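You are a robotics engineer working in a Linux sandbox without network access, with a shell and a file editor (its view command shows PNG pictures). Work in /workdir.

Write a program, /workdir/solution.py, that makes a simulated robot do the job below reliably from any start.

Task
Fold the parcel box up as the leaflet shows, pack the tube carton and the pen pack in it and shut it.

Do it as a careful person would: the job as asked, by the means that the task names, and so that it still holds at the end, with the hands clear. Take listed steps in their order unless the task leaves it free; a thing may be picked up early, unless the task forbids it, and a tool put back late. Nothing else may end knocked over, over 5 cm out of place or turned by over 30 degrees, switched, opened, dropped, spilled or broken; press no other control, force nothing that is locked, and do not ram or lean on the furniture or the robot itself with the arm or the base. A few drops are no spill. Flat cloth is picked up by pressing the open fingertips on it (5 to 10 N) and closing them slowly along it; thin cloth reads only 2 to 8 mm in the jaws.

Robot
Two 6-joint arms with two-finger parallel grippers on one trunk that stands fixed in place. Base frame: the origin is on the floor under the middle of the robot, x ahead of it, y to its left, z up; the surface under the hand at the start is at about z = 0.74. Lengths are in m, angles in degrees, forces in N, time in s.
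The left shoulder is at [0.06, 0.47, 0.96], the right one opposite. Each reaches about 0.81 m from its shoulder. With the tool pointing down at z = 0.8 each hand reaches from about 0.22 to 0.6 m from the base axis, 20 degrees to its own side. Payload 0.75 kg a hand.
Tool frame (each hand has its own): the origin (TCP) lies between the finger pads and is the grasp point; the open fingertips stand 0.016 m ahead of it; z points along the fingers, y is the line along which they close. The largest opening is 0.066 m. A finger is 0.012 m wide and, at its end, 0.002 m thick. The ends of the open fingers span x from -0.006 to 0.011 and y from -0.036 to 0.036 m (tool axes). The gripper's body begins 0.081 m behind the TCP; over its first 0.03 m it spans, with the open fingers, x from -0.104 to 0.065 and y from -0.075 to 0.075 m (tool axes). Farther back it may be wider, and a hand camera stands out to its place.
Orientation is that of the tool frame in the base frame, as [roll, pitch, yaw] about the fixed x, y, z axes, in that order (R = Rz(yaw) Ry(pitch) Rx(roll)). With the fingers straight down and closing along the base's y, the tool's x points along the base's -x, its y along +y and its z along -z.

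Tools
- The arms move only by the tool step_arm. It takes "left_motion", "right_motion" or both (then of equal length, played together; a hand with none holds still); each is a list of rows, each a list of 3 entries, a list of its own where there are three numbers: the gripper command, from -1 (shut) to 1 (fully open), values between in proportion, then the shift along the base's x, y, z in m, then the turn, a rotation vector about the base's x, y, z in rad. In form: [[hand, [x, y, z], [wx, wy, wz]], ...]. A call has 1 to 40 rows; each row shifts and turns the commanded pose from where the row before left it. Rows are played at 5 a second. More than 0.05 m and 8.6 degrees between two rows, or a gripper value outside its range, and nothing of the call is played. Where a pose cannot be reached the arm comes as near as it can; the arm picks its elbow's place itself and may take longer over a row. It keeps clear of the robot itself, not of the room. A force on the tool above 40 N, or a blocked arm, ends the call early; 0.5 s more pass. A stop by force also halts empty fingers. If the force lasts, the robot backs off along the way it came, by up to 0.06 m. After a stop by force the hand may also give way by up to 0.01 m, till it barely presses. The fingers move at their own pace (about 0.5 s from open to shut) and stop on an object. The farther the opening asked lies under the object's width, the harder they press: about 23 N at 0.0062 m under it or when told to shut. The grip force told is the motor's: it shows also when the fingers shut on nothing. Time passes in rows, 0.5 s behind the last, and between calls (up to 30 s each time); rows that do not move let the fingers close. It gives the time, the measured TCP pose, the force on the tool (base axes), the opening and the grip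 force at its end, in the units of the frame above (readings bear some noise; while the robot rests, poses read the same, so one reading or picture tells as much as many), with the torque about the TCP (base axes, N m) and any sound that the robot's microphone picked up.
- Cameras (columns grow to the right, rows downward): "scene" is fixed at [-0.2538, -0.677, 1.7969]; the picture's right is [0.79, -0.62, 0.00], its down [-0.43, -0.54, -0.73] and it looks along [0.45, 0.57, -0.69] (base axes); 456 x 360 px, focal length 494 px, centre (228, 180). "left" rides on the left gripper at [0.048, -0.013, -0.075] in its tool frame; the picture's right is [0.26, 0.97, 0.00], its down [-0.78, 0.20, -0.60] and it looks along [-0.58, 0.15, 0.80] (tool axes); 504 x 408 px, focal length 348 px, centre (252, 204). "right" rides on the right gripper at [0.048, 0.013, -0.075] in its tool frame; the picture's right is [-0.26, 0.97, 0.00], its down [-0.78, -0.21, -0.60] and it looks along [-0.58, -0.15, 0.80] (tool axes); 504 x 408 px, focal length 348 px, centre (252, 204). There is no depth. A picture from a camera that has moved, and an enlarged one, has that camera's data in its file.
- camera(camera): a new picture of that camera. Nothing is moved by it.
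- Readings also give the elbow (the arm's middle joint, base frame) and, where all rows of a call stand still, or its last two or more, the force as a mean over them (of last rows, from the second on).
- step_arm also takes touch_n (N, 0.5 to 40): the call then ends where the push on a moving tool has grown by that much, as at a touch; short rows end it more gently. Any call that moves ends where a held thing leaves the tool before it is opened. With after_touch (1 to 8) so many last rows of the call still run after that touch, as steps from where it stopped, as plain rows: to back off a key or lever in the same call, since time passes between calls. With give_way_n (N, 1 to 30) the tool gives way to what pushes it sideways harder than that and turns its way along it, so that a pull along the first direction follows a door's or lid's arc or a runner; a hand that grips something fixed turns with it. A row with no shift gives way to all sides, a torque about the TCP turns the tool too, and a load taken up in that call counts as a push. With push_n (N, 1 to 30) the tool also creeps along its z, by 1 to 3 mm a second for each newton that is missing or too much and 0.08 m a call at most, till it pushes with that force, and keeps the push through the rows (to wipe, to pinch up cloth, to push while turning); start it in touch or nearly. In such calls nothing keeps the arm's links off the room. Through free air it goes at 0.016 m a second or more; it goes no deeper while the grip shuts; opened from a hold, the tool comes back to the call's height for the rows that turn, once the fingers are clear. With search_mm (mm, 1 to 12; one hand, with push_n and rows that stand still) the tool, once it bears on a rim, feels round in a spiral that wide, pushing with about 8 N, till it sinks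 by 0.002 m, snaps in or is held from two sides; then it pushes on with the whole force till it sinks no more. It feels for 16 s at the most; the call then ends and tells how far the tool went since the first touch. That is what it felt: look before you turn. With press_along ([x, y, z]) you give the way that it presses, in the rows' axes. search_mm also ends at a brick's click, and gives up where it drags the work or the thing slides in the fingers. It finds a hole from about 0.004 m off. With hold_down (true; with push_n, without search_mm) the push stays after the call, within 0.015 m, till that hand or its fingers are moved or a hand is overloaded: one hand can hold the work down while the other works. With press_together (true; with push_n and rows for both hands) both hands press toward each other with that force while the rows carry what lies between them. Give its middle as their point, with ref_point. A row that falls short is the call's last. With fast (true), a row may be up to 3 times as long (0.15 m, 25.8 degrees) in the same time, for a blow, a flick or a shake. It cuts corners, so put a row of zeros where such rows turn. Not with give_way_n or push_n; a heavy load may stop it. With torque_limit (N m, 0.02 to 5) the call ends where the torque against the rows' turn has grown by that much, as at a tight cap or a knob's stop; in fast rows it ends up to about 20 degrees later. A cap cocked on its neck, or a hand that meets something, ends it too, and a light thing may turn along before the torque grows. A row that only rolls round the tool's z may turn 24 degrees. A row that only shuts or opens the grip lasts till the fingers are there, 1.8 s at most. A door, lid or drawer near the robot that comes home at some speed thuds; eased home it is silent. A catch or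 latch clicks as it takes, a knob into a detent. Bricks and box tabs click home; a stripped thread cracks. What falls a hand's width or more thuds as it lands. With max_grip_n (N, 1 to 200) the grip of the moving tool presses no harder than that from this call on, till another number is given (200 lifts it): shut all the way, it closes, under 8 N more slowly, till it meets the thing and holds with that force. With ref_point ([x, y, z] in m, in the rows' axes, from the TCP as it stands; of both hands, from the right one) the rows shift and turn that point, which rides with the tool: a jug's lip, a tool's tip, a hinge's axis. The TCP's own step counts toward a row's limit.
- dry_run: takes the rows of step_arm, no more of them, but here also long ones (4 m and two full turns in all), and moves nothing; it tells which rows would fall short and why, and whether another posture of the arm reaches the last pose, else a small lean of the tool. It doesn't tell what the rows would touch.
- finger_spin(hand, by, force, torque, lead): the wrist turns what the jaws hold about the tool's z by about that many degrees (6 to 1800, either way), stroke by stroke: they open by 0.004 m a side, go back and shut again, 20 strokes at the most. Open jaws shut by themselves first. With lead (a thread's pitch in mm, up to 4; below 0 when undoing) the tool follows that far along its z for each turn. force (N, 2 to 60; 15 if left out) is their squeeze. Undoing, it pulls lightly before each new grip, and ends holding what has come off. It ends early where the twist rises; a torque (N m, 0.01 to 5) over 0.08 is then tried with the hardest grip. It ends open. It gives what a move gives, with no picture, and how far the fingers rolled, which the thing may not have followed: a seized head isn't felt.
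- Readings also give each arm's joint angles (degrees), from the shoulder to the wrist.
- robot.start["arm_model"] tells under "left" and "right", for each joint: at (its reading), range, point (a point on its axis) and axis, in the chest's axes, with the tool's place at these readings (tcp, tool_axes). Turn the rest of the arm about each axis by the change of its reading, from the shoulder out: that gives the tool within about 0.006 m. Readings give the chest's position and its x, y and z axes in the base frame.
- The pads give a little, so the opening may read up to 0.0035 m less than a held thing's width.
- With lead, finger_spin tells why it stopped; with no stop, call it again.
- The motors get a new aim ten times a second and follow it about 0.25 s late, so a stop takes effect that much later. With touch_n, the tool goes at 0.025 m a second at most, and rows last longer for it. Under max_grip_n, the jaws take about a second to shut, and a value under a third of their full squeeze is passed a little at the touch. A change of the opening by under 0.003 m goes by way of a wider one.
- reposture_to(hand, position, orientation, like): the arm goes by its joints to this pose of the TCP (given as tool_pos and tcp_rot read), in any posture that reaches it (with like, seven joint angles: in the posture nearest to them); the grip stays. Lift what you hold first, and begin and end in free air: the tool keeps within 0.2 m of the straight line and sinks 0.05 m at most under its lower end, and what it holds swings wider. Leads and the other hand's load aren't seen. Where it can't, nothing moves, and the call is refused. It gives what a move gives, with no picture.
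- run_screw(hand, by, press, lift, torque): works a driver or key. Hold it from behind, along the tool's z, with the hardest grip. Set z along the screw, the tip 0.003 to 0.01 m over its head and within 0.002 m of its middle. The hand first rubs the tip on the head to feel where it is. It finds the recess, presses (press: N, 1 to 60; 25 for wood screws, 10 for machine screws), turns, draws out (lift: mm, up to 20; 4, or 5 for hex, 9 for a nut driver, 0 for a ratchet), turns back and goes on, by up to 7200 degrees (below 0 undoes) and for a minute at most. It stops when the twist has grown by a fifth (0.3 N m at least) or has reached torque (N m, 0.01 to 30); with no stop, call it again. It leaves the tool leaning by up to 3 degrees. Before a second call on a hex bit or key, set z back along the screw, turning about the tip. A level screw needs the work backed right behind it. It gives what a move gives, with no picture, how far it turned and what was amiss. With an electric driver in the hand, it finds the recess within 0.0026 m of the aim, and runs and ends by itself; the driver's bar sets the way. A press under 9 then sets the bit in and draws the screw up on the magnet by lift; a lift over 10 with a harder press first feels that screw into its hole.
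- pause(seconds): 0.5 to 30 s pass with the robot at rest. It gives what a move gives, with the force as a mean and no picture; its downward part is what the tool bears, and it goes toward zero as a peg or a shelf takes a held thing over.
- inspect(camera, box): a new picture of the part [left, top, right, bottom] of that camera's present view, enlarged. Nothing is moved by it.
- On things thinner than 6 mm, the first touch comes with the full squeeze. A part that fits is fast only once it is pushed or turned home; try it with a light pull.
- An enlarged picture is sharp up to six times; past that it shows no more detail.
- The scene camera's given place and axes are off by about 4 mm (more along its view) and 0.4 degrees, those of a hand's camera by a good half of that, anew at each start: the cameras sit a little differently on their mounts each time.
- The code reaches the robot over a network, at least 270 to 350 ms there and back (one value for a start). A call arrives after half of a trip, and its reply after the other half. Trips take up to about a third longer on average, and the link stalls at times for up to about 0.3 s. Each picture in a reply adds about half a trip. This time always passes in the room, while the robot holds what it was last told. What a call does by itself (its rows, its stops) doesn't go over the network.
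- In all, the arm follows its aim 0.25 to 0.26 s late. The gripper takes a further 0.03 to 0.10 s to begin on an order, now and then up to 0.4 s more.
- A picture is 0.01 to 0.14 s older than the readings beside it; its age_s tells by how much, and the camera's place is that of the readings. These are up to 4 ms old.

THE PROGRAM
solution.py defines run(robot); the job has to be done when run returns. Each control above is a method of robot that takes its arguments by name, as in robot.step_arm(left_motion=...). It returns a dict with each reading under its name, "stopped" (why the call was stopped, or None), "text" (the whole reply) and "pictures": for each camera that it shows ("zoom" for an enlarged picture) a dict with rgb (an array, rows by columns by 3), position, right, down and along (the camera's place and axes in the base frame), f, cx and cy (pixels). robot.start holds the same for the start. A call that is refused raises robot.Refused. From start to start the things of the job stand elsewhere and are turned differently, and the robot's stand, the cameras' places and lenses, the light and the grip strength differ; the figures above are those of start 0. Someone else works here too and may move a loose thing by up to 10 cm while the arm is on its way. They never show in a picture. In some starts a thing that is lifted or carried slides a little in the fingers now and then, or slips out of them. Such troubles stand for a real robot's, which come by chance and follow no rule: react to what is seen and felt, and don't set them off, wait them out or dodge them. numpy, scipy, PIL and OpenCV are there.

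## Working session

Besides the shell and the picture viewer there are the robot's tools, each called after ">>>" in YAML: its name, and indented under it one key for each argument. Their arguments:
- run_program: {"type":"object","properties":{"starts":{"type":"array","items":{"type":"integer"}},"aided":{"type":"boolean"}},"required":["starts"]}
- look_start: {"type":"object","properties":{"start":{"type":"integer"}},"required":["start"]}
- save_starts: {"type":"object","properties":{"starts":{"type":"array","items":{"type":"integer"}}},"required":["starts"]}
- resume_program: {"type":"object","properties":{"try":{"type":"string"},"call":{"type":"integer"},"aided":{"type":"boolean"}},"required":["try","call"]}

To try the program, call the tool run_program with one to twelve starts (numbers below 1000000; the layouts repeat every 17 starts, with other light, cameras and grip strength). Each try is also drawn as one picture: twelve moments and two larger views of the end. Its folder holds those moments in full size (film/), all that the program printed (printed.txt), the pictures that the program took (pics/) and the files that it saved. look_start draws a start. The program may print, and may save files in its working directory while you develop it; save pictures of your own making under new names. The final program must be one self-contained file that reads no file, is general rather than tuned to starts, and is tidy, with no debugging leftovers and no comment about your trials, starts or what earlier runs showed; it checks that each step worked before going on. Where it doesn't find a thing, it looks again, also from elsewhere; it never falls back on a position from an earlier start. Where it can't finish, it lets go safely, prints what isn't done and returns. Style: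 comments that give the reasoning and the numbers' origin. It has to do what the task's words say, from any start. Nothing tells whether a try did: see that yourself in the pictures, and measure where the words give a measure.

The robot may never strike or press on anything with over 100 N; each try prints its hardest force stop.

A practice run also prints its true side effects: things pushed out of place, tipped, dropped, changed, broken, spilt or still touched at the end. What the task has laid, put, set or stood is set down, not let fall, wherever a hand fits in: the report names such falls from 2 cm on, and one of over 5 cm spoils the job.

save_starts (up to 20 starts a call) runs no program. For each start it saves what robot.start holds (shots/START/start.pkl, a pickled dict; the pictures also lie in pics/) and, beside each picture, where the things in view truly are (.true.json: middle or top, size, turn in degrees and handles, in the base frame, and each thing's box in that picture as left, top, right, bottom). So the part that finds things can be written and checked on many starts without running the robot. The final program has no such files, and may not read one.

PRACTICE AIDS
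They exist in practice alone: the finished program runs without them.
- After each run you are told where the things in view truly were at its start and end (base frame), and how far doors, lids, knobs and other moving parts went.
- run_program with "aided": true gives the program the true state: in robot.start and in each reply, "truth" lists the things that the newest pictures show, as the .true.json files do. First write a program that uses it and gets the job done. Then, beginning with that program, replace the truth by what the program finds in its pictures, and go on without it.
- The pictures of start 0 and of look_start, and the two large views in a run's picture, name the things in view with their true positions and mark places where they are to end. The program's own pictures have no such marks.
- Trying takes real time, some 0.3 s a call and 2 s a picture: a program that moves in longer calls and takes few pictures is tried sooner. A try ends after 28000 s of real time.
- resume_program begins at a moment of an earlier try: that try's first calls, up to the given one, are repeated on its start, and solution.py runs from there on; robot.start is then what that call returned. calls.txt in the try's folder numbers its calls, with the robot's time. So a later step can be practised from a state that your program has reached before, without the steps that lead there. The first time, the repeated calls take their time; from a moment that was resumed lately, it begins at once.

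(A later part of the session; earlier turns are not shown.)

```bash
cd /workdir; ls; cat mk2.sh; wc -l src/*.py; grep -E "STOPPED|TROUBLE|88/112|back up|up again" runs/070_start*/notes.txt | head -60
```

```text
__pycache__
cal63.pkl
cal8.pkl
dev
m.png
m_scene.png
mk.sh
mk2.sh
pics
res.pkl
runs
shots
solution.py
src
src_v64
src_v65
src_v68
src_v69
start0
#!/bin/bash
cd /workdir/src; cat $(for f in "$@"; do echo $f.py; done) > ../solution.py; cd ..; python3 -m py_compile solution.py
   114 src/box.py
   220 src/calib.py
   373 src/core.py
    41 src/dev.py
   566 src/fold.py
   466 src/fold_v61.py
   289 src/job.py
   304 src/sight.py
    31 src/x1.py
    15 src/x2.py
     6 src/y1.py
  2425 total
runs/070_start31/notes.txt:254 88/112 FW=88 WT=92 IW=18 FS=92 FFE=99 FBE=90 NS=91 NFE=97 NBE=90 @0.360,0.015,90 l [ 1.7 65.9 36.4] F[-3.7  4.8 16.5] w39.9
runs/070_start31/notes.txt:STOPPED 258 stopped in row 2 (left hand): the held thing left the tool; the commanded pose is now the 
runs/070_start31/notes.txt:305 back up FW=89 WT=90 IW=90 BW=91 LID=23 FS=89 FFE=nan FBE=nan NS=89 NFE=90 NBE=90 @0.388,0.073,-269 r [  5.5  -4.5 200.1] F[-2.8 -3.3  0.6] w66.0 l [-91.4  26.7  35.3] F[-0.8  0.8 17.9] w2.2
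runs/070_start31/notes.txt:319 up again FW=89 WT=90 IW=90 BW=3 LID=3 FS=89 FFE=90 FBE=90 NS=89 NFE=90 NBE=90 @0.388,0.073,-269 r [  -0.7 -168.6   60.4] F[-0.9  0.8 -1.1] w0.0 l [-0.9 17.5  3.9] F[-2.2  2.5 18.6] w0.1
runs/070_start31/notes.txt:425 back up FW=89 WT=88 IW=91 BW=91 LID=22 FL=70 FS=nan FFE=90 FBE=nan FaW=98 NS=89 NFE=90 NBE=90 NW=94 @0.396,0.031,-269 r [  0.2 -13.6 182.6] F[-2.6 -2.8 -0.3] w65.9 l [-91.2  28.6  33.8] F[ 0.3 -1.  13.3] w2.0
runs/070_start35/notes.txt:253 88/112 FW=91 WT=94 IW=19 FS=92 FFE=98 FBE=89 NS=91 NFE=95 NBE=90 @0.358,0.026,-270 l [ 1.5 66.8 34. ] F[-3.   4.9 12.4] w39.1
runs/070_start35/notes.txt:298 back up FW=89 WT=90 IW=90 BW=91 LID=24 FS=nan FFE=90 FBE=nan NS=90 NFE=90 NBE=90 @0.387,0.072,-269 r [  8.6  -5.6 199.9] F[-2.2 -3.2  1.8] w66.0 l [-89.8  27.2  32.2] F[-0.3 -0.3  6.4] w1.7
runs/070_start35/notes.txt:311 up again FW=89 WT=90 IW=90 BW=2 LID=3 FS=89 FFE=90 FBE=89 NS=90 NFE=90 NBE=90 @0.387,0.072,-269 r [  -1.5 -171.4   57.1] F[ 1.   0.5 -3.1] w0.1 l [ 0.8 15.7  3.8] F[-2.1  1.3 17.2] w0.2
runs/070_start35/notes.txt:417 back up FW=89 WT=88 IW=92 BW=91 LID=24 FL=68 FS=nan FFE=90 FBE=nan FaW=100 NS=90 NFE=90 NBE=90 NW=97 @0.392,0.029,90 r [  6.8 -13.8 182.5] F[-3.1 -2.9  0.6] w65.7 l [-89.8  26.5  33.3] F[1.3 0.3 4.8] w1.9
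runs/070_start35/notes.txt:STOPPED 462 stopped in row 10 (left hand): the held thing left the tool; the commanded pose is now the
runs/070_start36/notes.txt:278 88/112 FW=91 WT=90 IW=18 FS=92 FFE=102 FBE=88 NS=91 NFE=99 NBE=90 @0.367,0.028,-270 l [ 0.5 64.6 35. ] F[-4.1  4.6 18.2] w40.1
runs/070_start36/notes.txt:327 back up FW=89 WT=89 IW=90 BW=91 LID=24 FS=nan FFE=90 FBE=nan NS=89 NFE=90 NBE=90 @0.388,0.070,-270 r [  5.6  -3.2 202.2] F[-1.  -2.7  0.7] w65.7 l [-94.1  24.2  32.8] F[ 2.6 -0.5  6.7] w1.9
runs/070_start36/notes.txt:341 up again FW=89 WT=89 IW=90 BW=2 LID=3 FS=89 FFE=90 FBE=89 NS=90 NFE=90 NBE=90 @0.388,0.069,-270 r [  -2.8 -172.6   56. ] F[-0.1  0.  -0.7] w0.1 l [-1.3 13.4  3.2] F[-0.8  0.8 16.5] w0.0
runs/070_start36/notes.txt:448 back up FW=89 WT=88 IW=92 BW=91 LID=23 FL=66 FS=nan FFE=90 FBE=nan FaW=99 NS=90 NFE=90 NBE=90 NW=97 @0.397,0.028,-269 r [  0.2 -14.2 182.2] F[-2.8 -4.  -0.6] w65.9 l [-95.   24.2  34.3] F[-0.2  0.  11.3] w1.8
runs/070_start38/notes.txt:269 88/112 FW=90 WT=98 IW=24 FS=92 FFE=93 FBE=90 NS=91 NFE=93 NBE=90 @0.358,0.023,90 l [ 3.3 68.2 28.7] F[-0.7  1.6  5.6] w39.9
runs/070_start38/notes.txt:315 back up FW=89 WT=90 IW=89 BW=91 LID=23 FS=nan FFE=90 FBE=nan NS=90 NFE=90 NBE=90 @0.384,0.072,-269 r [  7.5  -6.5 202.5] F[-2.6 -4.9  0. ] w65.7 l [-88.4  26.9  33. ] F[ 1.3 -0.6  5.6] w2.0
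runs/070_start38/notes.txt:328 up again FW=89 WT=90 IW=89 BW=3 LID=3 FS=90 FFE=90 FBE=90 NS=90 NFE=90 NBE=90 @0.384,0.071,-270 r [   1.8 -170.6   55.8] F[ 1.   0.5 -2. ] w0.3 l [ 3.2 15.5  3.6] F[-2.7  2.6 17.8] w0.2
runs/070_start38/notes.txt:430 back up FW=89 WT=88 IW=91 BW=91 LID=24 FL=68 FS=nan FFE=90 FBE=nan FaW=98 NS=90 NFE=90 NBE=90 NW=93 @0.391,0.028,-270 r [  6.3 -13.4 183. ] F[-2.4 -3.9  1.1] w65.6 l [-89.   27.7  33.4] F[0.4 0.6 8.2] w1.9
runs/070_start40/notes.txt:STOPPED 85 stopped in row 6 (right hand): the force on the tool passed its limit at 40 N (the reading
runs/070_start40/notes.txt:85 TROUBLE stopped in row 6 (right hand): the force on the tool passed its limit at 40 N (the readings are from after the stop); the commanded pose is now the measured one  @0.424,0.052,74 l [-5.1 33.9  6.9] F[-3.5  1.6  1.1] w0.0 r [   8.1 -214.     3.6] F[1.3 2.9 0.2] w0.0
runs/070_start40/notes.txt:291 88/112 FW=91 WT=98 IW=22 FS=92 FFE=95 FBE=90 NS=92 NFE=95 NBE=90 @0.361,0.032,-269 l [ 5.5 64.2 29.6] F[-1.6  2.2  8.3] w39.9
runs/070_start40/notes.txt:340 back up FW=89 WT=89 IW=90 BW=91 LID=23 FS=nan FFE=90 FBE=nan NS=90 NFE=90 NBE=90 @0.389,0.076,-268 r [  4.8 -11.3 200.3] F[-3.8 -4.1 -0.2] w66.1 l [-88.6  22.2  34.8] F[ 0.2 -1.7  5.3] w1.7
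runs/070_start40/notes.txt:354 up again FW=89 WT=89 IW=90 BW=3 LID=3 FS=89 FFE=90 FBE=90 NS=90 NFE=90 NBE=90 @0.389,0.076,-268 r [   1.5 -174.    55.9] F[-0.1 -0.3 -2.4] w0.0 l [ 5.6 12.1  3.5] F[-1.3  2.3 18.4] w0.0
runs/070_start40/notes.txt:453 back up FW=89 WT=87 IW=92 BW=91 LID=25 FL=69 FS=nan FFE=90 FBE=nan FaW=100 NS=90 NFE=90 NBE=90 NW=98 @0.390,0.032,-270 r [  7.9 -15.5 181.9] F[-3.1 -3.4  0.1] w66.2 l [-88.1  23.1  34.2] F[-0.3  0.9 13.4] w1.5
runs/070_start44/notes.txt:255 88/112 FW=91 WT=91 IW=14 FS=92 FFE=102 FBE=90 NS=91 NFE=97 NBE=90 @0.366,0.028,-269 l [ 0.2 61.9 35.9] F[-4.   4.8 15.6] w39.5
runs/070_start44/notes.txt:STOPPED 259 stopped in row 2 (left hand): the held thing left the tool; the commanded pose is now the 
runs/070_start44/notes.txt:304 back up FW=89 WT=89 IW=90 BW=91 LID=24 FS=nan FFE=90 FBE=nan NS=89 NFE=90 NBE=90 @0.389,0.069,-270 r [  1.5  -7.7 200.9] F[-1.4 -3.5 -0.7] w66.3 l [-95.   24.6  34.4] F[ 1.6 -1.9  5.6] w2.0
runs/070_start44/notes.txt:316 up again FW=89 WT=89 IW=90 BW=3 LID=3 FS=89 FFE=90 FBE=90 NS=89 NFE=90 NBE=90 @0.388,0.069,-270 r [  -1.  -175.1   55.9] F[ 0.3  0.5 -1.4] w0.1 l [-0.1 12.6  2.7] F[-1.7  2.8 18.4] w0.0
runs/070_start44/notes.txt:422 back up FW=89 WT=87 IW=92 BW=91 LID=22 FL=64 FS=nan FFE=90 FBE=nan FaW=99 NS=89 NFE=90 NBE=90 NW=95 @0.398,0.033,-270 r [  4.  -17.8 182.9] F[-2.7 -5.   0.9] w65.9 l [-94.7  23.2  34. ] F[ 2.1 -1.8 14.5] w1.7
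runs/070_start46/notes.txt:278 88/112 FW=91 WT=93 IW=18 FS=92 FFE=97 FBE=90 NS=92 NFE=98 NBE=90 @0.355,0.028,-269 l [ 1.2 62.8 31.4] F[-2.8  4.1 11.7] w39.7
runs/070_start46/notes.txt:STOPPED 282 stopped in row 2 (left hand): the held thing left the tool; the commanded pose is now the 
runs/070_start46/notes.txt:326 back up FW=89 WT=87 IW=92 BW=91 LID=26 FS=nan FFE=90 FBE=nan NS=89 NFE=90 NBE=90 @0.391,0.071,-269 r [  6.   -5.7 200.9] F[-2. -4.  0.] w65.7 l [-92.1  23.5  32.9] F[ 1.1 -1.4  8.7] w2.0
runs/070_start46/notes.txt:339 up again FW=89 WT=87 IW=92 BW=3 LID=3 FS=89 FFE=90 FBE=90 NS=89 NFE=90 NBE=90 @0.391,0.071,-269 r [  -1.7 -177.1   56.5] F[-0.2  0.9 -0.6] w0.0 l [-0.5 10.1  1.1] F[-2.2  1.1 18.7] w0.0
runs/070_start46/notes.txt:STOPPED 357 stopped in row 2 (right hand): the force on the tool passed its limit at 44 N (the reading
runs/070_start46/notes.txt:357 TROUBLE stopped in row 2 (right hand): the force on the tool passed its limit at 44 N (the readings are from after the stop); the commanded pose is now the measured one FW=nan WT=87 IW=92 BW=4 LID=2 FS=89 FFE=nan FBE=90 NS=89 NFE=90 NBE=90 NW=48 @0.417,0.167,89 l [ -33.7 -208.8    0.1] F[ 2.8 -0.7  3.6] w0.1 r [-113.6 -243.2   38.4] F[-0.5 -1.1 -1.3] w45.2
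runs/070_start46/notes.txt:460 back up FW=89 WT=85 IW=94 BW=91 LID=25 FL=64 FS=nan FFE=90 FBE=nan FaW=97 NS=90 NFE=90 NBE=90 NW=95 @0.390,0.030,-270 r [  4.6 -15.9 183.9] F[-2.8 -4.3 -0.2] w65.9 l [-91.4  22.   34.7] F[-1.7  2.3 15.6] w2.0
runs/070_start47/notes.txt:267 88/112 FW=91 WT=95 IW=20 FS=92 FFE=97 FBE=89 NS=90 NFE=94 NBE=90 @0.357,0.026,90 l [ 5.6 64.8 30.8] F[-1.7  3.3 10.2] w39.6
runs/070_start47/notes.txt:316 back up FW=89 WT=88 IW=91 BW=91 LID=24 FS=nan FFE=90 FBE=nan NS=90 NFE=90 NBE=90 @0.388,0.071,-268 r [  6.   -7.5 198.5] F[-3.2 -3.4  0.1] w66.0 l [-89.1  26.5  34. ] F[ 2.2 -1.1  4.1] w1.7
runs/070_start47/notes.txt:329 up again FW=89 WT=88 IW=91 BW=3 LID=3 FS=89 FFE=90 FBE=89 NS=90 NFE=90 NBE=90 @0.387,0.071,-268 r [  -0.  -173.8   55.8] F[ 1.   0.3 -2.2] w0.1 l [ 2.7 10.9  2.7] F[-0.7  2.3 17.9] w0.2
runs/070_start47/notes.txt:438 back up FW=89 WT=85 IW=94 BW=91 LID=24 FL=69 FS=nan FFE=90 FBE=nan FaW=98 NS=90 NFE=90 NBE=90 NW=97 @0.389,0.032,-270 r [  6.8 -16.1 181.2] F[-4.1 -4.   1. ] w65.7 l [-88.8  23.1  34.9] F[ 1.5 -2.  11.3] w1.8
runs/070_start48/notes.txt:262 88/112 FW=89 WT=92 IW=13 FS=92 FFE=102 FBE=89 NS=89 NFE=91 NBE=90 @0.358,0.021,-270 l [ 1.9 69.4 39.9] F[-7.4 10.  22.9] w39.2
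runs/070_start48/notes.txt:STOPPED 266 stopped in row 2 (left hand): the held thing left the tool; the commanded pose is now the 
runs/070_start48/notes.txt:312 back up FW=89 WT=89 IW=90 BW=91 LID=24 FS=nan FFE=90 FBE=nan NS=89 NFE=90 NBE=90 @0.391,0.071,-270 r [  3.9  -3.5 199.4] F[-2.7 -3.3  0.1] w66.0 l [-91.1  26.1  33.5] F[0.3 1.6 1. ] w1.6
runs/070_start48/notes.txt:325 up again FW=89 WT=89 IW=90 BW=3 LID=3 FS=89 FFE=90 FBE=90 NS=89 NFE=90 NBE=90 @0.391,0.069,-270 r [   0.4 -168.    59.2] F[-0.7 -0.5 -1.3] w0.0 l [ 0.8 16.9  4.1] F[-2.2  3.3 19.9] w0.0
runs/070_start48/notes.txt:433 back up FW=89 WT=86 IW=93 BW=91 LID=24 FL=70 FS=nan FFE=90 FBE=nan FaW=98 NS=90 NFE=90 NBE=90 NW=97 @0.394,0.029,89 r [  6.9  -9.7 182.4] F[-1.3 -2.5  0.8] w65.8 l [-90.3  27.3  34.1] F[ 0.4 -1.4 11.4] w2.1
runs/070_start49/notes.txt:294 88/112 FW=86 WT=94 IW=14 FS=92 FFE=99 FBE=90 NS=91 NFE=94 NBE=90 @0.358,-0.022,-91 r [ 7.1 67.8 37.9] F[-4.8  6.6 19.7] w39.3
runs/070_start49/notes.txt:STOPPED 298 stopped in row 2 (right hand): the held thing left the tool; the commanded pose is now the
runs/070_start49/notes.txt:342 back up FW=89 WT=90 IW=90 BW=91 LID=23 FS=nan FFE=90 FBE=nan NS=90 NFE=90 NBE=90 @0.383,-0.072,-90 l [  9.9  -5.5 201.6] F[-3.  -2.9  0. ] w66.2 r [-85.9  25.3  34.2] F[ 1.4 -0.6  4.4] w2.4
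runs/070_start49/notes.txt:355 up again FW=89 WT=90 IW=90 BW=3 LID=3 FS=89 FFE=90 FBE=90 NS=90 NFE=90 NBE=90 @0.383,-0.072,-90 l [   3.4 -169.9   56.1] F[ 0.3  1.5 -2.3] w0.3 r [ 4.3 17.   3.6] F[-1.7  2.7 20.8] w0.0
runs/070_start49/notes.txt:459 back up FW=89 WT=89 IW=90 BW=91 LID=25 FL=68 FS=nan FFE=90 FBE=nan FaW=98 NS=90 NFE=90 NBE=90 NW=90 @0.385,-0.027,-90 l [  9.2 -11.2 182.2] F[-3.2 -3.5  0.1] w65.9 r [-85.7  25.7  34.4] F[-0.9 -0.9 11.3] w2.1
runs/070_start50/notes.txt:242 88/112 FW=91 WT=96 IW=18 FS=92 FFE=97 FBE=90 NS=91 NFE=94 NBE=89 @0.362,-0.024,-90 r [ 1.3 65.7 31.4] F[-1.9  1.9  8.6] w40.1
runs/070_start50/notes.txt:288 back up FW=89 WT=88 IW=91 BW=91 LID=24 FS=nan FFE=90 FBE=nan NS=90 NFE=90 NBE=90 @0.388,-0.072,-91 l [  4.7  -5.1 200.1] F[-3.4 -4.8 -0.2] w65.9 r [-91.2  24.3  34.3] F[ 1.3 -1.5 10.4] w1.9
runs/070_start50/notes.txt:302 up again FW=89 WT=88 IW=91 BW=2 LID=3 FS=89 FFE=90 FBE=90 NS=90 NFE=90 NBE=89 @0.388,-0.072,-91 l [   0.4 -170.1   58. ] F[-0.3  0.1 -2. ] w0.0 r [ 1.7 14.8  2.8] F[-2.6  2.3 15.7] w0.2
runs/070_start50/notes.txt:413 back up FW=89 WT=87 IW=92 BW=91 LID=26 FL=68 FS=nan FFE=90 FBE=nan FaW=99 NS=89 NFE=90 NBE=90 NW=97 @0.392,-0.030,-91 l [  4.9 -11.7 180.6] F[-2.8 -3.8 -0.6] w65.9 r [-91.4  28.   34. ] F[-1.3  1.1  4.2] w2.2
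runs/070_start51/notes.txt:278 88/112 FW=90 WT=95 IW=20 FS=92 FFE=97 FBE=89 NS=90 NFE=90 NBE=90 @0.372,0.020,-269 l [-5.7 69.8 32.2] F[-2.2  3.6 12. ] w39.7
runs/070_start51/notes.txt:338 back up FW=89 WT=88 IW=90 BW=91 LID=24 FS=nan FFE=90 FBE=nan NS=90 NFE=90 NBE=90 @0.398,0.067,-269 r [ -7.7  -2.3 201.3] F[-3.3 -4.5  0.5] w65.9 l [-101.7   27.    35.2] F[ 0.1 -1.1  8.5] w2.0
runs/070_start51/notes.txt:358 up again FW=89 WT=88 IW=91 BW=3 LID=3 FS=89 FFE=90 FBE=89 NS=90 NFE=90 NBE=90 @0.398,0.066,-270 r [  -8.6 -168.9   56.3] F[ 1.  -0.1 -2. ] w0.0 l [-10.3  14.4   3.5] F[ 0.4 -0.5 16.1] w0.3
runs/070_start51/notes.txt:472 back up FW=89 WT=86 IW=93 BW=91 LID=25 FL=67 FS=nan FFE=90 FBE=nan FaW=98 NS=90 NFE=90 NBE=90 NW=94 @0.406,0.025,-270 r [-10.8  -8.  181.3] F[-1.8 -4.4  1.3] w65.9 l [-101.9   28.2   33.6] F[-0.8  0.3 12.2] w2.1
```

```bash
cd /workdir; cp -r src src_v70; cat src/core.py
```

```text
import contextlib
import itertools
import math
import re

import cv2
import numpy as np
from scipy.optimize import least_squares
from scipy.spatial.transform import Rotation

TABLE = 0.74
UP = np.array([0.0, 0.0, 1.0])


class Trouble(Exception):
    """A step did not work; the message says which."""


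def turn(vector):
    return Rotation.from_rotvec(vector).as_matrix()


def turn_vector(matrix):
    return Rotation.from_matrix(matrix).as_rotvec()


def unit(vector):
    return np.asarray(vector, float) / np.linalg.norm(vector)


def sin(degrees):
    return math.sin(math.radians(degrees))


def cos(degrees):
    return math.cos(math.radians(degrees))


def tool_axes(along, side):
    """The tool's orientation: fingers along `along`, camera toward `side`."""
    z = unit(along)
    x = unit(side - z * np.dot(side, z))
    return np.stack([x, np.cross(z, x), z], 1)


# ---------------------------------------------------------------------------
# The arms
# ---------------------------------------------------------------------------

# Link lengths as in robot.start["arm_model"]. The upper arm has a 60 mm dog-leg.
UPPER_ARM, DOG_LEG, FOREARM, WRIST_TO_TCP = 0.30594, math.atan2(0.06, 0.3), 0.300, 0.1997
SHOULDER = {"left": np.array([0.06, 0.47, 0.96]), "right": np.array([0.06, -0.47, 0.96])}
JOINT_RANGE = np.radians([[-173, 173], [-102, 68], [4, 176], [-173, 173], [-103, 124], [-173, 173]])
WRIST_TO_TOOL = np.array([[0, 0, 1.0], [0, 1, 0], [-1, 0, 0]])
TIP = 0.016         # the fingertips stand this far ahead of the TCP
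WIDEST = 0.066
STRETCH = 0.585     # shoulder to wrist with the elbow still bent by 30 degrees
# Measured on the arms: how far each joint trails its aim through friction, and
# its stiffness in N m/rad.
DEAD_BAND = np.radians([0.15, 0.7, 0.45, 0.2, 0.35, 0.3])
STIFFNESS = np.array([73.0, 200, 220, 60, 120, 20])


def rot_x(a):
    c, s = math.cos(a), math.sin(a)
    return np.array([[1, 0, 0], [0, c, -s], [0, s, c]])


def rot_y(a):
    c, s = math.cos(a), math.sin(a)
    return np.array([[c, 0, s], [0, 1, 0], [-s, 0, c]])


def rot_z(a):
    c, s = math.cos(a), math.sin(a)
    return np.array([[c, -s, 0], [s, c, 0], [0, 0, 1]])


def forward(name, q, jacobian=False):
    """TCP position and orientation (and the Jacobian) for six joint angles."""
    waist = rot_z(q[0])
    elbow = SHOULDER[name] + waist @ rot_y(q[1] + DOG_LEG) @ [0, 0, UPPER_ARM]
    fore = waist @ rot_y(q[1] + q[2] - math.pi / 2)
    wrist = elbow + fore[:, 0] * FOREARM
    rolled = fore @ rot_x(q[3])
    R = rolled @ rot_y(q[4]) @ rot_x(q[5]) @ WRIST_TO_TOOL
    p = wrist + R[:, 2] * WRIST_TO_TCP
    if not jacobian:
        return p, R
    axes = np.array([UP, waist[:, 1], waist[:, 1], fore[:, 0], rolled[:, 1], R[:, 2]])
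    pivots = np.array([SHOULDER[name], SHOULDER[name], elbow, wrist, wrist, wrist])
    return np.vstack([np.cross(axes, p - pivots).T, axes.T])


def inverse(name, p, R):
    """Joint angles for a TCP pose, elbow up and wrist bent down; None if out of range."""
    d = p - R[:, 2] * WRIST_TO_TCP - SHOULDER[name]
    out, reach = math.hypot(d[0], d[1]), np.linalg.norm(d)
    if not 0.15 < reach < UPPER_ARM + FOREARM - 0.002:
        return None
    upper = math.atan2(out, d[2]) - math.acos(
        (UPPER_ARM ** 2 + reach ** 2 - FOREARM ** 2) / (2 * UPPER_ARM * reach))
    waist = math.atan2(d[1], d[0])
    pitch = math.atan2(UPPER_ARM * math.cos(upper) - d[2], out - UPPER_ARM * math.sin(upper))
    M = (rot_z(waist) @ rot_y(pitch)).T @ R @ WRIST_TO_TOOL.T
    q = np.array([waist, upper - DOG_LEG, pitch + math.pi / 2 - upper + DOG_LEG,
                  math.atan2(M[1, 0], -M[2, 0]), math.acos(np.clip(M[0, 0], -1, 1)),
                  math.atan2(M[0, 1], M[0, 2])])
    return q if ((JOINT_RANGE[:, 0] < q) & (q < JOINT_RANGE[:, 1])).all() else None


class Way:
    """A waypoint; what is left out stays as it was.

    `point` is where the middle between the fingertips goes or, with `finger`
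    (a direction), the inner edge of the fingertip on that side. `push` is the
    force that the hand is to exert there.
    """

    def __init__(self, point=None, R=None, opening=None, push=None, finger=None, rows=None):
        self.point, self.R, self.opening = point, R, opening
        self.push, self.finger, self.rows = push, finger, rows


def tip_offset(R, opening, finger):
    """From the TCP to the fingertip that a Way names, in the base frame."""
    side = 0 if finger is None else np.sign(R[:, 1] @ finger)
    return R @ [0, side * max(opening, 0) / 2, TIP]


class Arm:
    """One arm: turns wanted true poses and forces into rows for step_arm.

    Three things stand between command and fingertip. The joints read a little
    wrong (`offsets`, found with the hand camera). They sag (`sag`, learned
    whenever the hand rests in free air). And they trail and give like springs
    with friction, which is added to the command beforehand; that is also how
    the hand is made to push with a given force.
    """

    def __init__(self, name, reading):
        self.name = name
        self.offsets, self.mount = np.zeros(6), np.zeros(6)
        self.sag = np.zeros(6)
        self.drag = np.zeros(6)     # the way each joint last moved, -1 to 1
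        self.read(reading)
        self.opening = self.width
        self.restart()
        if "pictures" in reading and name in reading["pictures"]:
            picture = reading["pictures"][name]
            self.grey = np.ones(3)
            self.camera_p = (picture["position"] - self.read_p) @ self.read_R
            self.camera_R = self.read_R.T @ camera_axes(picture)

    def read(self, reading):
        name = self.name
        self.read_p = np.array(reading[name + "_tool_pos"])
        self.read_R = Rotation.from_euler("xyz", reading[name + "_tcp_rot"], degrees=True).as_matrix()
        q = np.radians(reading[name + "_joint angles"])[[0, 1, 3, 4, 5, 6]]
        self.q = q * [-1, 1, 1, -1, 1, -1] if name == "left" else q     # the left arm reads mirrored
        self.force = np.array(reading[name + "_ft_force"])
        self.width = reading[name + "_grip_width"]
        shift, twist = self.misreading(self.q)
        self.p, self.R = self.read_p + shift, twist @ self.read_R

    def correct(self, offsets, mount):
        """Take on a new calibration; the hand is then to stay where it truly is."""
        self.offsets, self.mount = offsets, mount
        shift, twist = self.misreading(self.q)
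        p, R = self.read_p + shift, twist @ self.read_R
        self.aim_p, self.aim_R = self.aim_p + p - self.p, R @ self.R.T @ self.aim_R
        self.p, self.R = p, R

    def misreading(self, q):
        p, R = forward(self.name, q)
        true_p, true_R = forward(self.name, q + self.offsets)
        return true_p - p, true_R @ R.T

    def restart(self):
        """Take the present pose as aim and command, as the robot does after a stop."""
        self.sent_p, self.sent_R = self.read_p.copy(), self.read_R.copy()
        self.aim_p, self.aim_R, self.push = self.p.copy(), self.R.copy(), np.zeros(3)
        self.want_p, self.want_R, self.want_q = self.read_p.copy(), self.read_R.copy(), self.q.copy()
        self.command = (self.opening, self.sent_p, self.sent_R)
        self.sag = np.zeros(6)

    def tip(self, finger=None):
        return self.p + tip_offset(self.R, self.width, finger)

    def aimed_tip(self, finger=None):
        return self.aim_p + tip_offset(self.aim_R, self.opening, finger)

    def row(self, p, R, opening, push):
        q = inverse(self.name, p, R)
        if q is None:
            raise Trouble(f"the {self.name} hand cannot reach {np.round(p, 3)}")
        self.aim_p, self.aim_R, self.opening, self.push = p, R, opening, push
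        shift, twist = self.misreading(q)
        self.want_p, self.want_R = p - shift - self.sag[:3], turn(-self.sag[3:]) @ twist.T @ R
        want_q = inverse(self.name, self.want_p, self.want_R)
        if want_q is not None:
            self.drag = np.clip(self.drag + (want_q - self.want_q) / math.radians(0.1), -1, 1)
            self.want_q = want_q
        J = forward(self.name, q, jacobian=True)
        lead = J @ (DEAD_BAND * self.drag + J[:3].T @ push / STIFFNESS)
        # The gripper makes steps under 3 mm by way of a wider opening, so they are saved up.
        grip = opening if abs(opening - self.command[0]) > 0.0032 or opening == 0 else self.command[0]
        self.command = (grip, self.want_p + lead[:3], turn(lead[3:]) @ self.want_R)
        return self.command

    def send(self, command):
        """The row of step_arm that takes the robot's commanded pose on to `command`."""
        grip, p, R = command
        shift, twist = p - self.sent_p, turn_vector(R @ self.sent_R.T)
        part = 1 / max(1, np.linalg.norm(shift) / 0.049, np.linalg.norm(twist) / math.radians(8.5))
        self.sent_p, self.sent_R = self.sent_p + part * shift, turn(part * twist) @ self.sent_R
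        return [float(np.clip(2 * grip / WIDEST - 1, -1, 1)), (part * shift).tolist(), (part * twist).tolist()]

    def rows(self, ways, step):
        """Commands through the waypoints, `step` metres, 6 degrees and 4 N a row at most."""
        rows = []
        for way in ways:
            R0, opening0, push0 = self.aim_R, self.opening, self.push
            point0 = self.aimed_tip(way.finger)
            point = point0 if way.point is None else np.asarray(way.point, float)
            twist = np.zeros(3) if way.R is None else turn_vector(way.R @ R0.T)
            opening = opening0 if way.opening is None else way.opening
            push = push0 if way.push is None else np.asarray(way.push, float)
            count = way.rows or math.ceil(max(1, np.linalg.norm(point - point0) / step,
                                              np.linalg.norm(twist) / math.radians(6),
                                              np.linalg.norm(push - push0) / 4))
            for part in np.arange(1, count + 1) / count:
                R, now = turn(twist * part) @ R0, opening0 + (opening - opening0) * part
                p = point0 + (point - point0) * part - tip_offset(R, now, way.finger)
                rows.append(self.row(p, R, now, push0 + (push - push0) * part))
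        return rows

    def reachable(self, point, R):
        """`point` for the fingertips, drawn level toward the shoulder if the arm would be at full stretch."""
        wrist = point - R[:, 2] * (TIP + WRIST_TO_TCP) - SHOULDER[self.name]
        excess = max(1 - math.sqrt(STRETCH ** 2 - wrist[2] ** 2) / np.linalg.norm(wrist[:2]), 0)
        return point - excess * np.r_[wrist[:2], 0]

    def reaches(self, point, R):
        return np.allclose(self.reachable(point, R), point)

    def can_take(self, way):
        return inverse(self.name, way.point - TIP * way.R[:, 2], way.R) is not None

    def swing(self, way):
        """Waypoints to `way` along a straight line in joint space, which keeps the wrist in range."""
        opening = self.opening if way.opening is None else way.opening
        goal = way.point - tip_offset(way.R, opening, way.finger)
        q0, q1 = inverse(self.name, self.aim_p, self.aim_R), inverse(self.name, goal, way.R)
        if q0 is None or q1 is None:
            raise Trouble(f"the {self.name} hand cannot reach {np.round(goal, 3)}")
        count = math.ceil(max(1, np.abs(q1 - q0).max() / 0.1))
        ways = []
        for part in np.arange(1, count + 1) / count:
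            p, R = forward(self.name, q0 + (q1 - q0) * part)
            p[2] = max(p[2], min(self.aim_p[2], goal[2]))
            ways.append(Way(p + R[:, 2] * TIP, R, opening))
        return ways

    def learn_sag(self):
        # Only most of the error is taken up: joints that reverse overshoot a little.
        sag = np.r_[self.read_p - self.want_p, turn_vector(self.read_R @ self.want_R.T)]
        self.sag += 0.75 * (sag - self.sag)


class Rig:
    """Both arms."""

    def __init__(self, robot):
        self.robot = robot
        self.arms = {name: Arm(name, robot.start) for name in SHOULDER}
        self.reply, self.clicks = robot.start, 0

    def note(self, reply):
        self.reply = reply
        self.clicks += reply["text"].partition("heard:")[2].count("click")
        for arm in self.arms.values():
            arm.read(reply)

    def move(self, plans, step=0.03):
        """Play {arm: waypoints} together. Raises Trouble if the robot stops the call."""
        saved = {arm: dict(vars(arm)) for arm in plans}
        try:
            rows = {arm: arm.rows([ways] if isinstance(ways, Way) else ways, step)
                    for arm, ways in plans.items()}
        except Trouble:
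            for arm in plans:
                vars(arm).update(saved[arm])
            raise
        count, done = max(map(len, rows.values())), 0
        while done < count:
            part = range(done, min(done + 40, count))
            self.note(self.robot.step_arm(**{
                arm.name + "_motion": [arm.send(own[min(i, len(own) - 1)]) for i in part]
                for arm, own in rows.items()}))
            done = part.stop
            short = [line for line in self.reply["text"].splitlines() if "out of reach" in line]
            why = self.reply["stopped"] or (short[0] if short else "")
            if "held thing left" in why:
                # Card that slides out from between two pushing fingers counts as
                # lost. Both hands then rest where they are: go on from there.
                row = re.search(r"row (\d+)", why)
                done = part.start + int(row[1]) if row else done
                count = max(count, done + 2)
                for arm in self.arms.values():
                    arm.sent_p, arm.sent_R = arm.read_p, arm.read_R
                    rows.setdefault(arm, [arm.command])
            elif why:
                for arm in self.arms.values():
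                    arm.restart()
                raise Trouble(why)

    def settle(self, *arms, within=0.0012):
        """In free air: learn the sag and close in on the aim."""
        for _ in range(3):
            for arm in arms:
                if np.linalg.norm(arm.force) > 12:
                    raise Trouble(f"the {arm.name} hand met something on its way")
                arm.learn_sag()
            off = [arm for arm in arms
                   if np.linalg.norm(arm.tip() - arm.aimed_tip()) > within
                   or np.linalg.norm(turn_vector(arm.R @ arm.aim_R.T)) > 0.025]
            if not off:
                return
            self.move({arm: Way(rows=2) for arm in off})
            arms = off

    def insist(self, directions, most, within=0.001):
        """Push each of {arm: direction} harder, up to `most` newtons, till it is at its aim that way."""
        for _ in range(6):
            plans = {}
            for arm, direction in directions.items():
                short = (arm.aimed_tip() - arm.tip()) @ direction
                give = np.sum((direction @ forward(arm.name, arm.q, jacobian=True)[:3]) ** 2 / STIFFNESS)
                now = arm.push @ direction
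                more = np.clip(now + 0.9 * short / give, 0, most) - now
                if abs(short) > within and abs(more) > 0.1:
                    plans[arm] = Way(push=arm.push + more * direction, rows=2)
            if not plans:
                return
            self.move(plans)

    def travel(self, plans, height, within=0.0012):
        """Take {arm: waypoint} up to `height` above the table, across and down to the waypoint."""
        moves = {}
        for arm, way in plans.items():
            saved = dict(vars(arm))
            start = arm.aimed_tip()
            ways = [Way(push=np.zeros(3))] if arm.push.any() else []
            if start[2] < TABLE + height:
                ways.append(Way(arm.reachable(np.r_[start[:2], TABLE + height], arm.aim_R)))
            try:
                arm.rows(ways, 0.03)
                above = arm.reachable(np.r_[way.point[:2], max(way.point[2], TABLE + height)], way.R)
                ways += arm.swing(Way(above, way.R, way.opening, finger=way.finger))
            finally:
                vars(arm).update(saved)
            moves[arm] = ways + [Way(way.point, finger=way.finger)]
        self.move(moves)
        self.settle(*plans, within=within)

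    def pause(self, seconds):
        self.note(self.robot.pause(seconds=seconds))

    def picture(self, camera):
        return self.robot.camera(camera=camera)["pictures"][camera]
```

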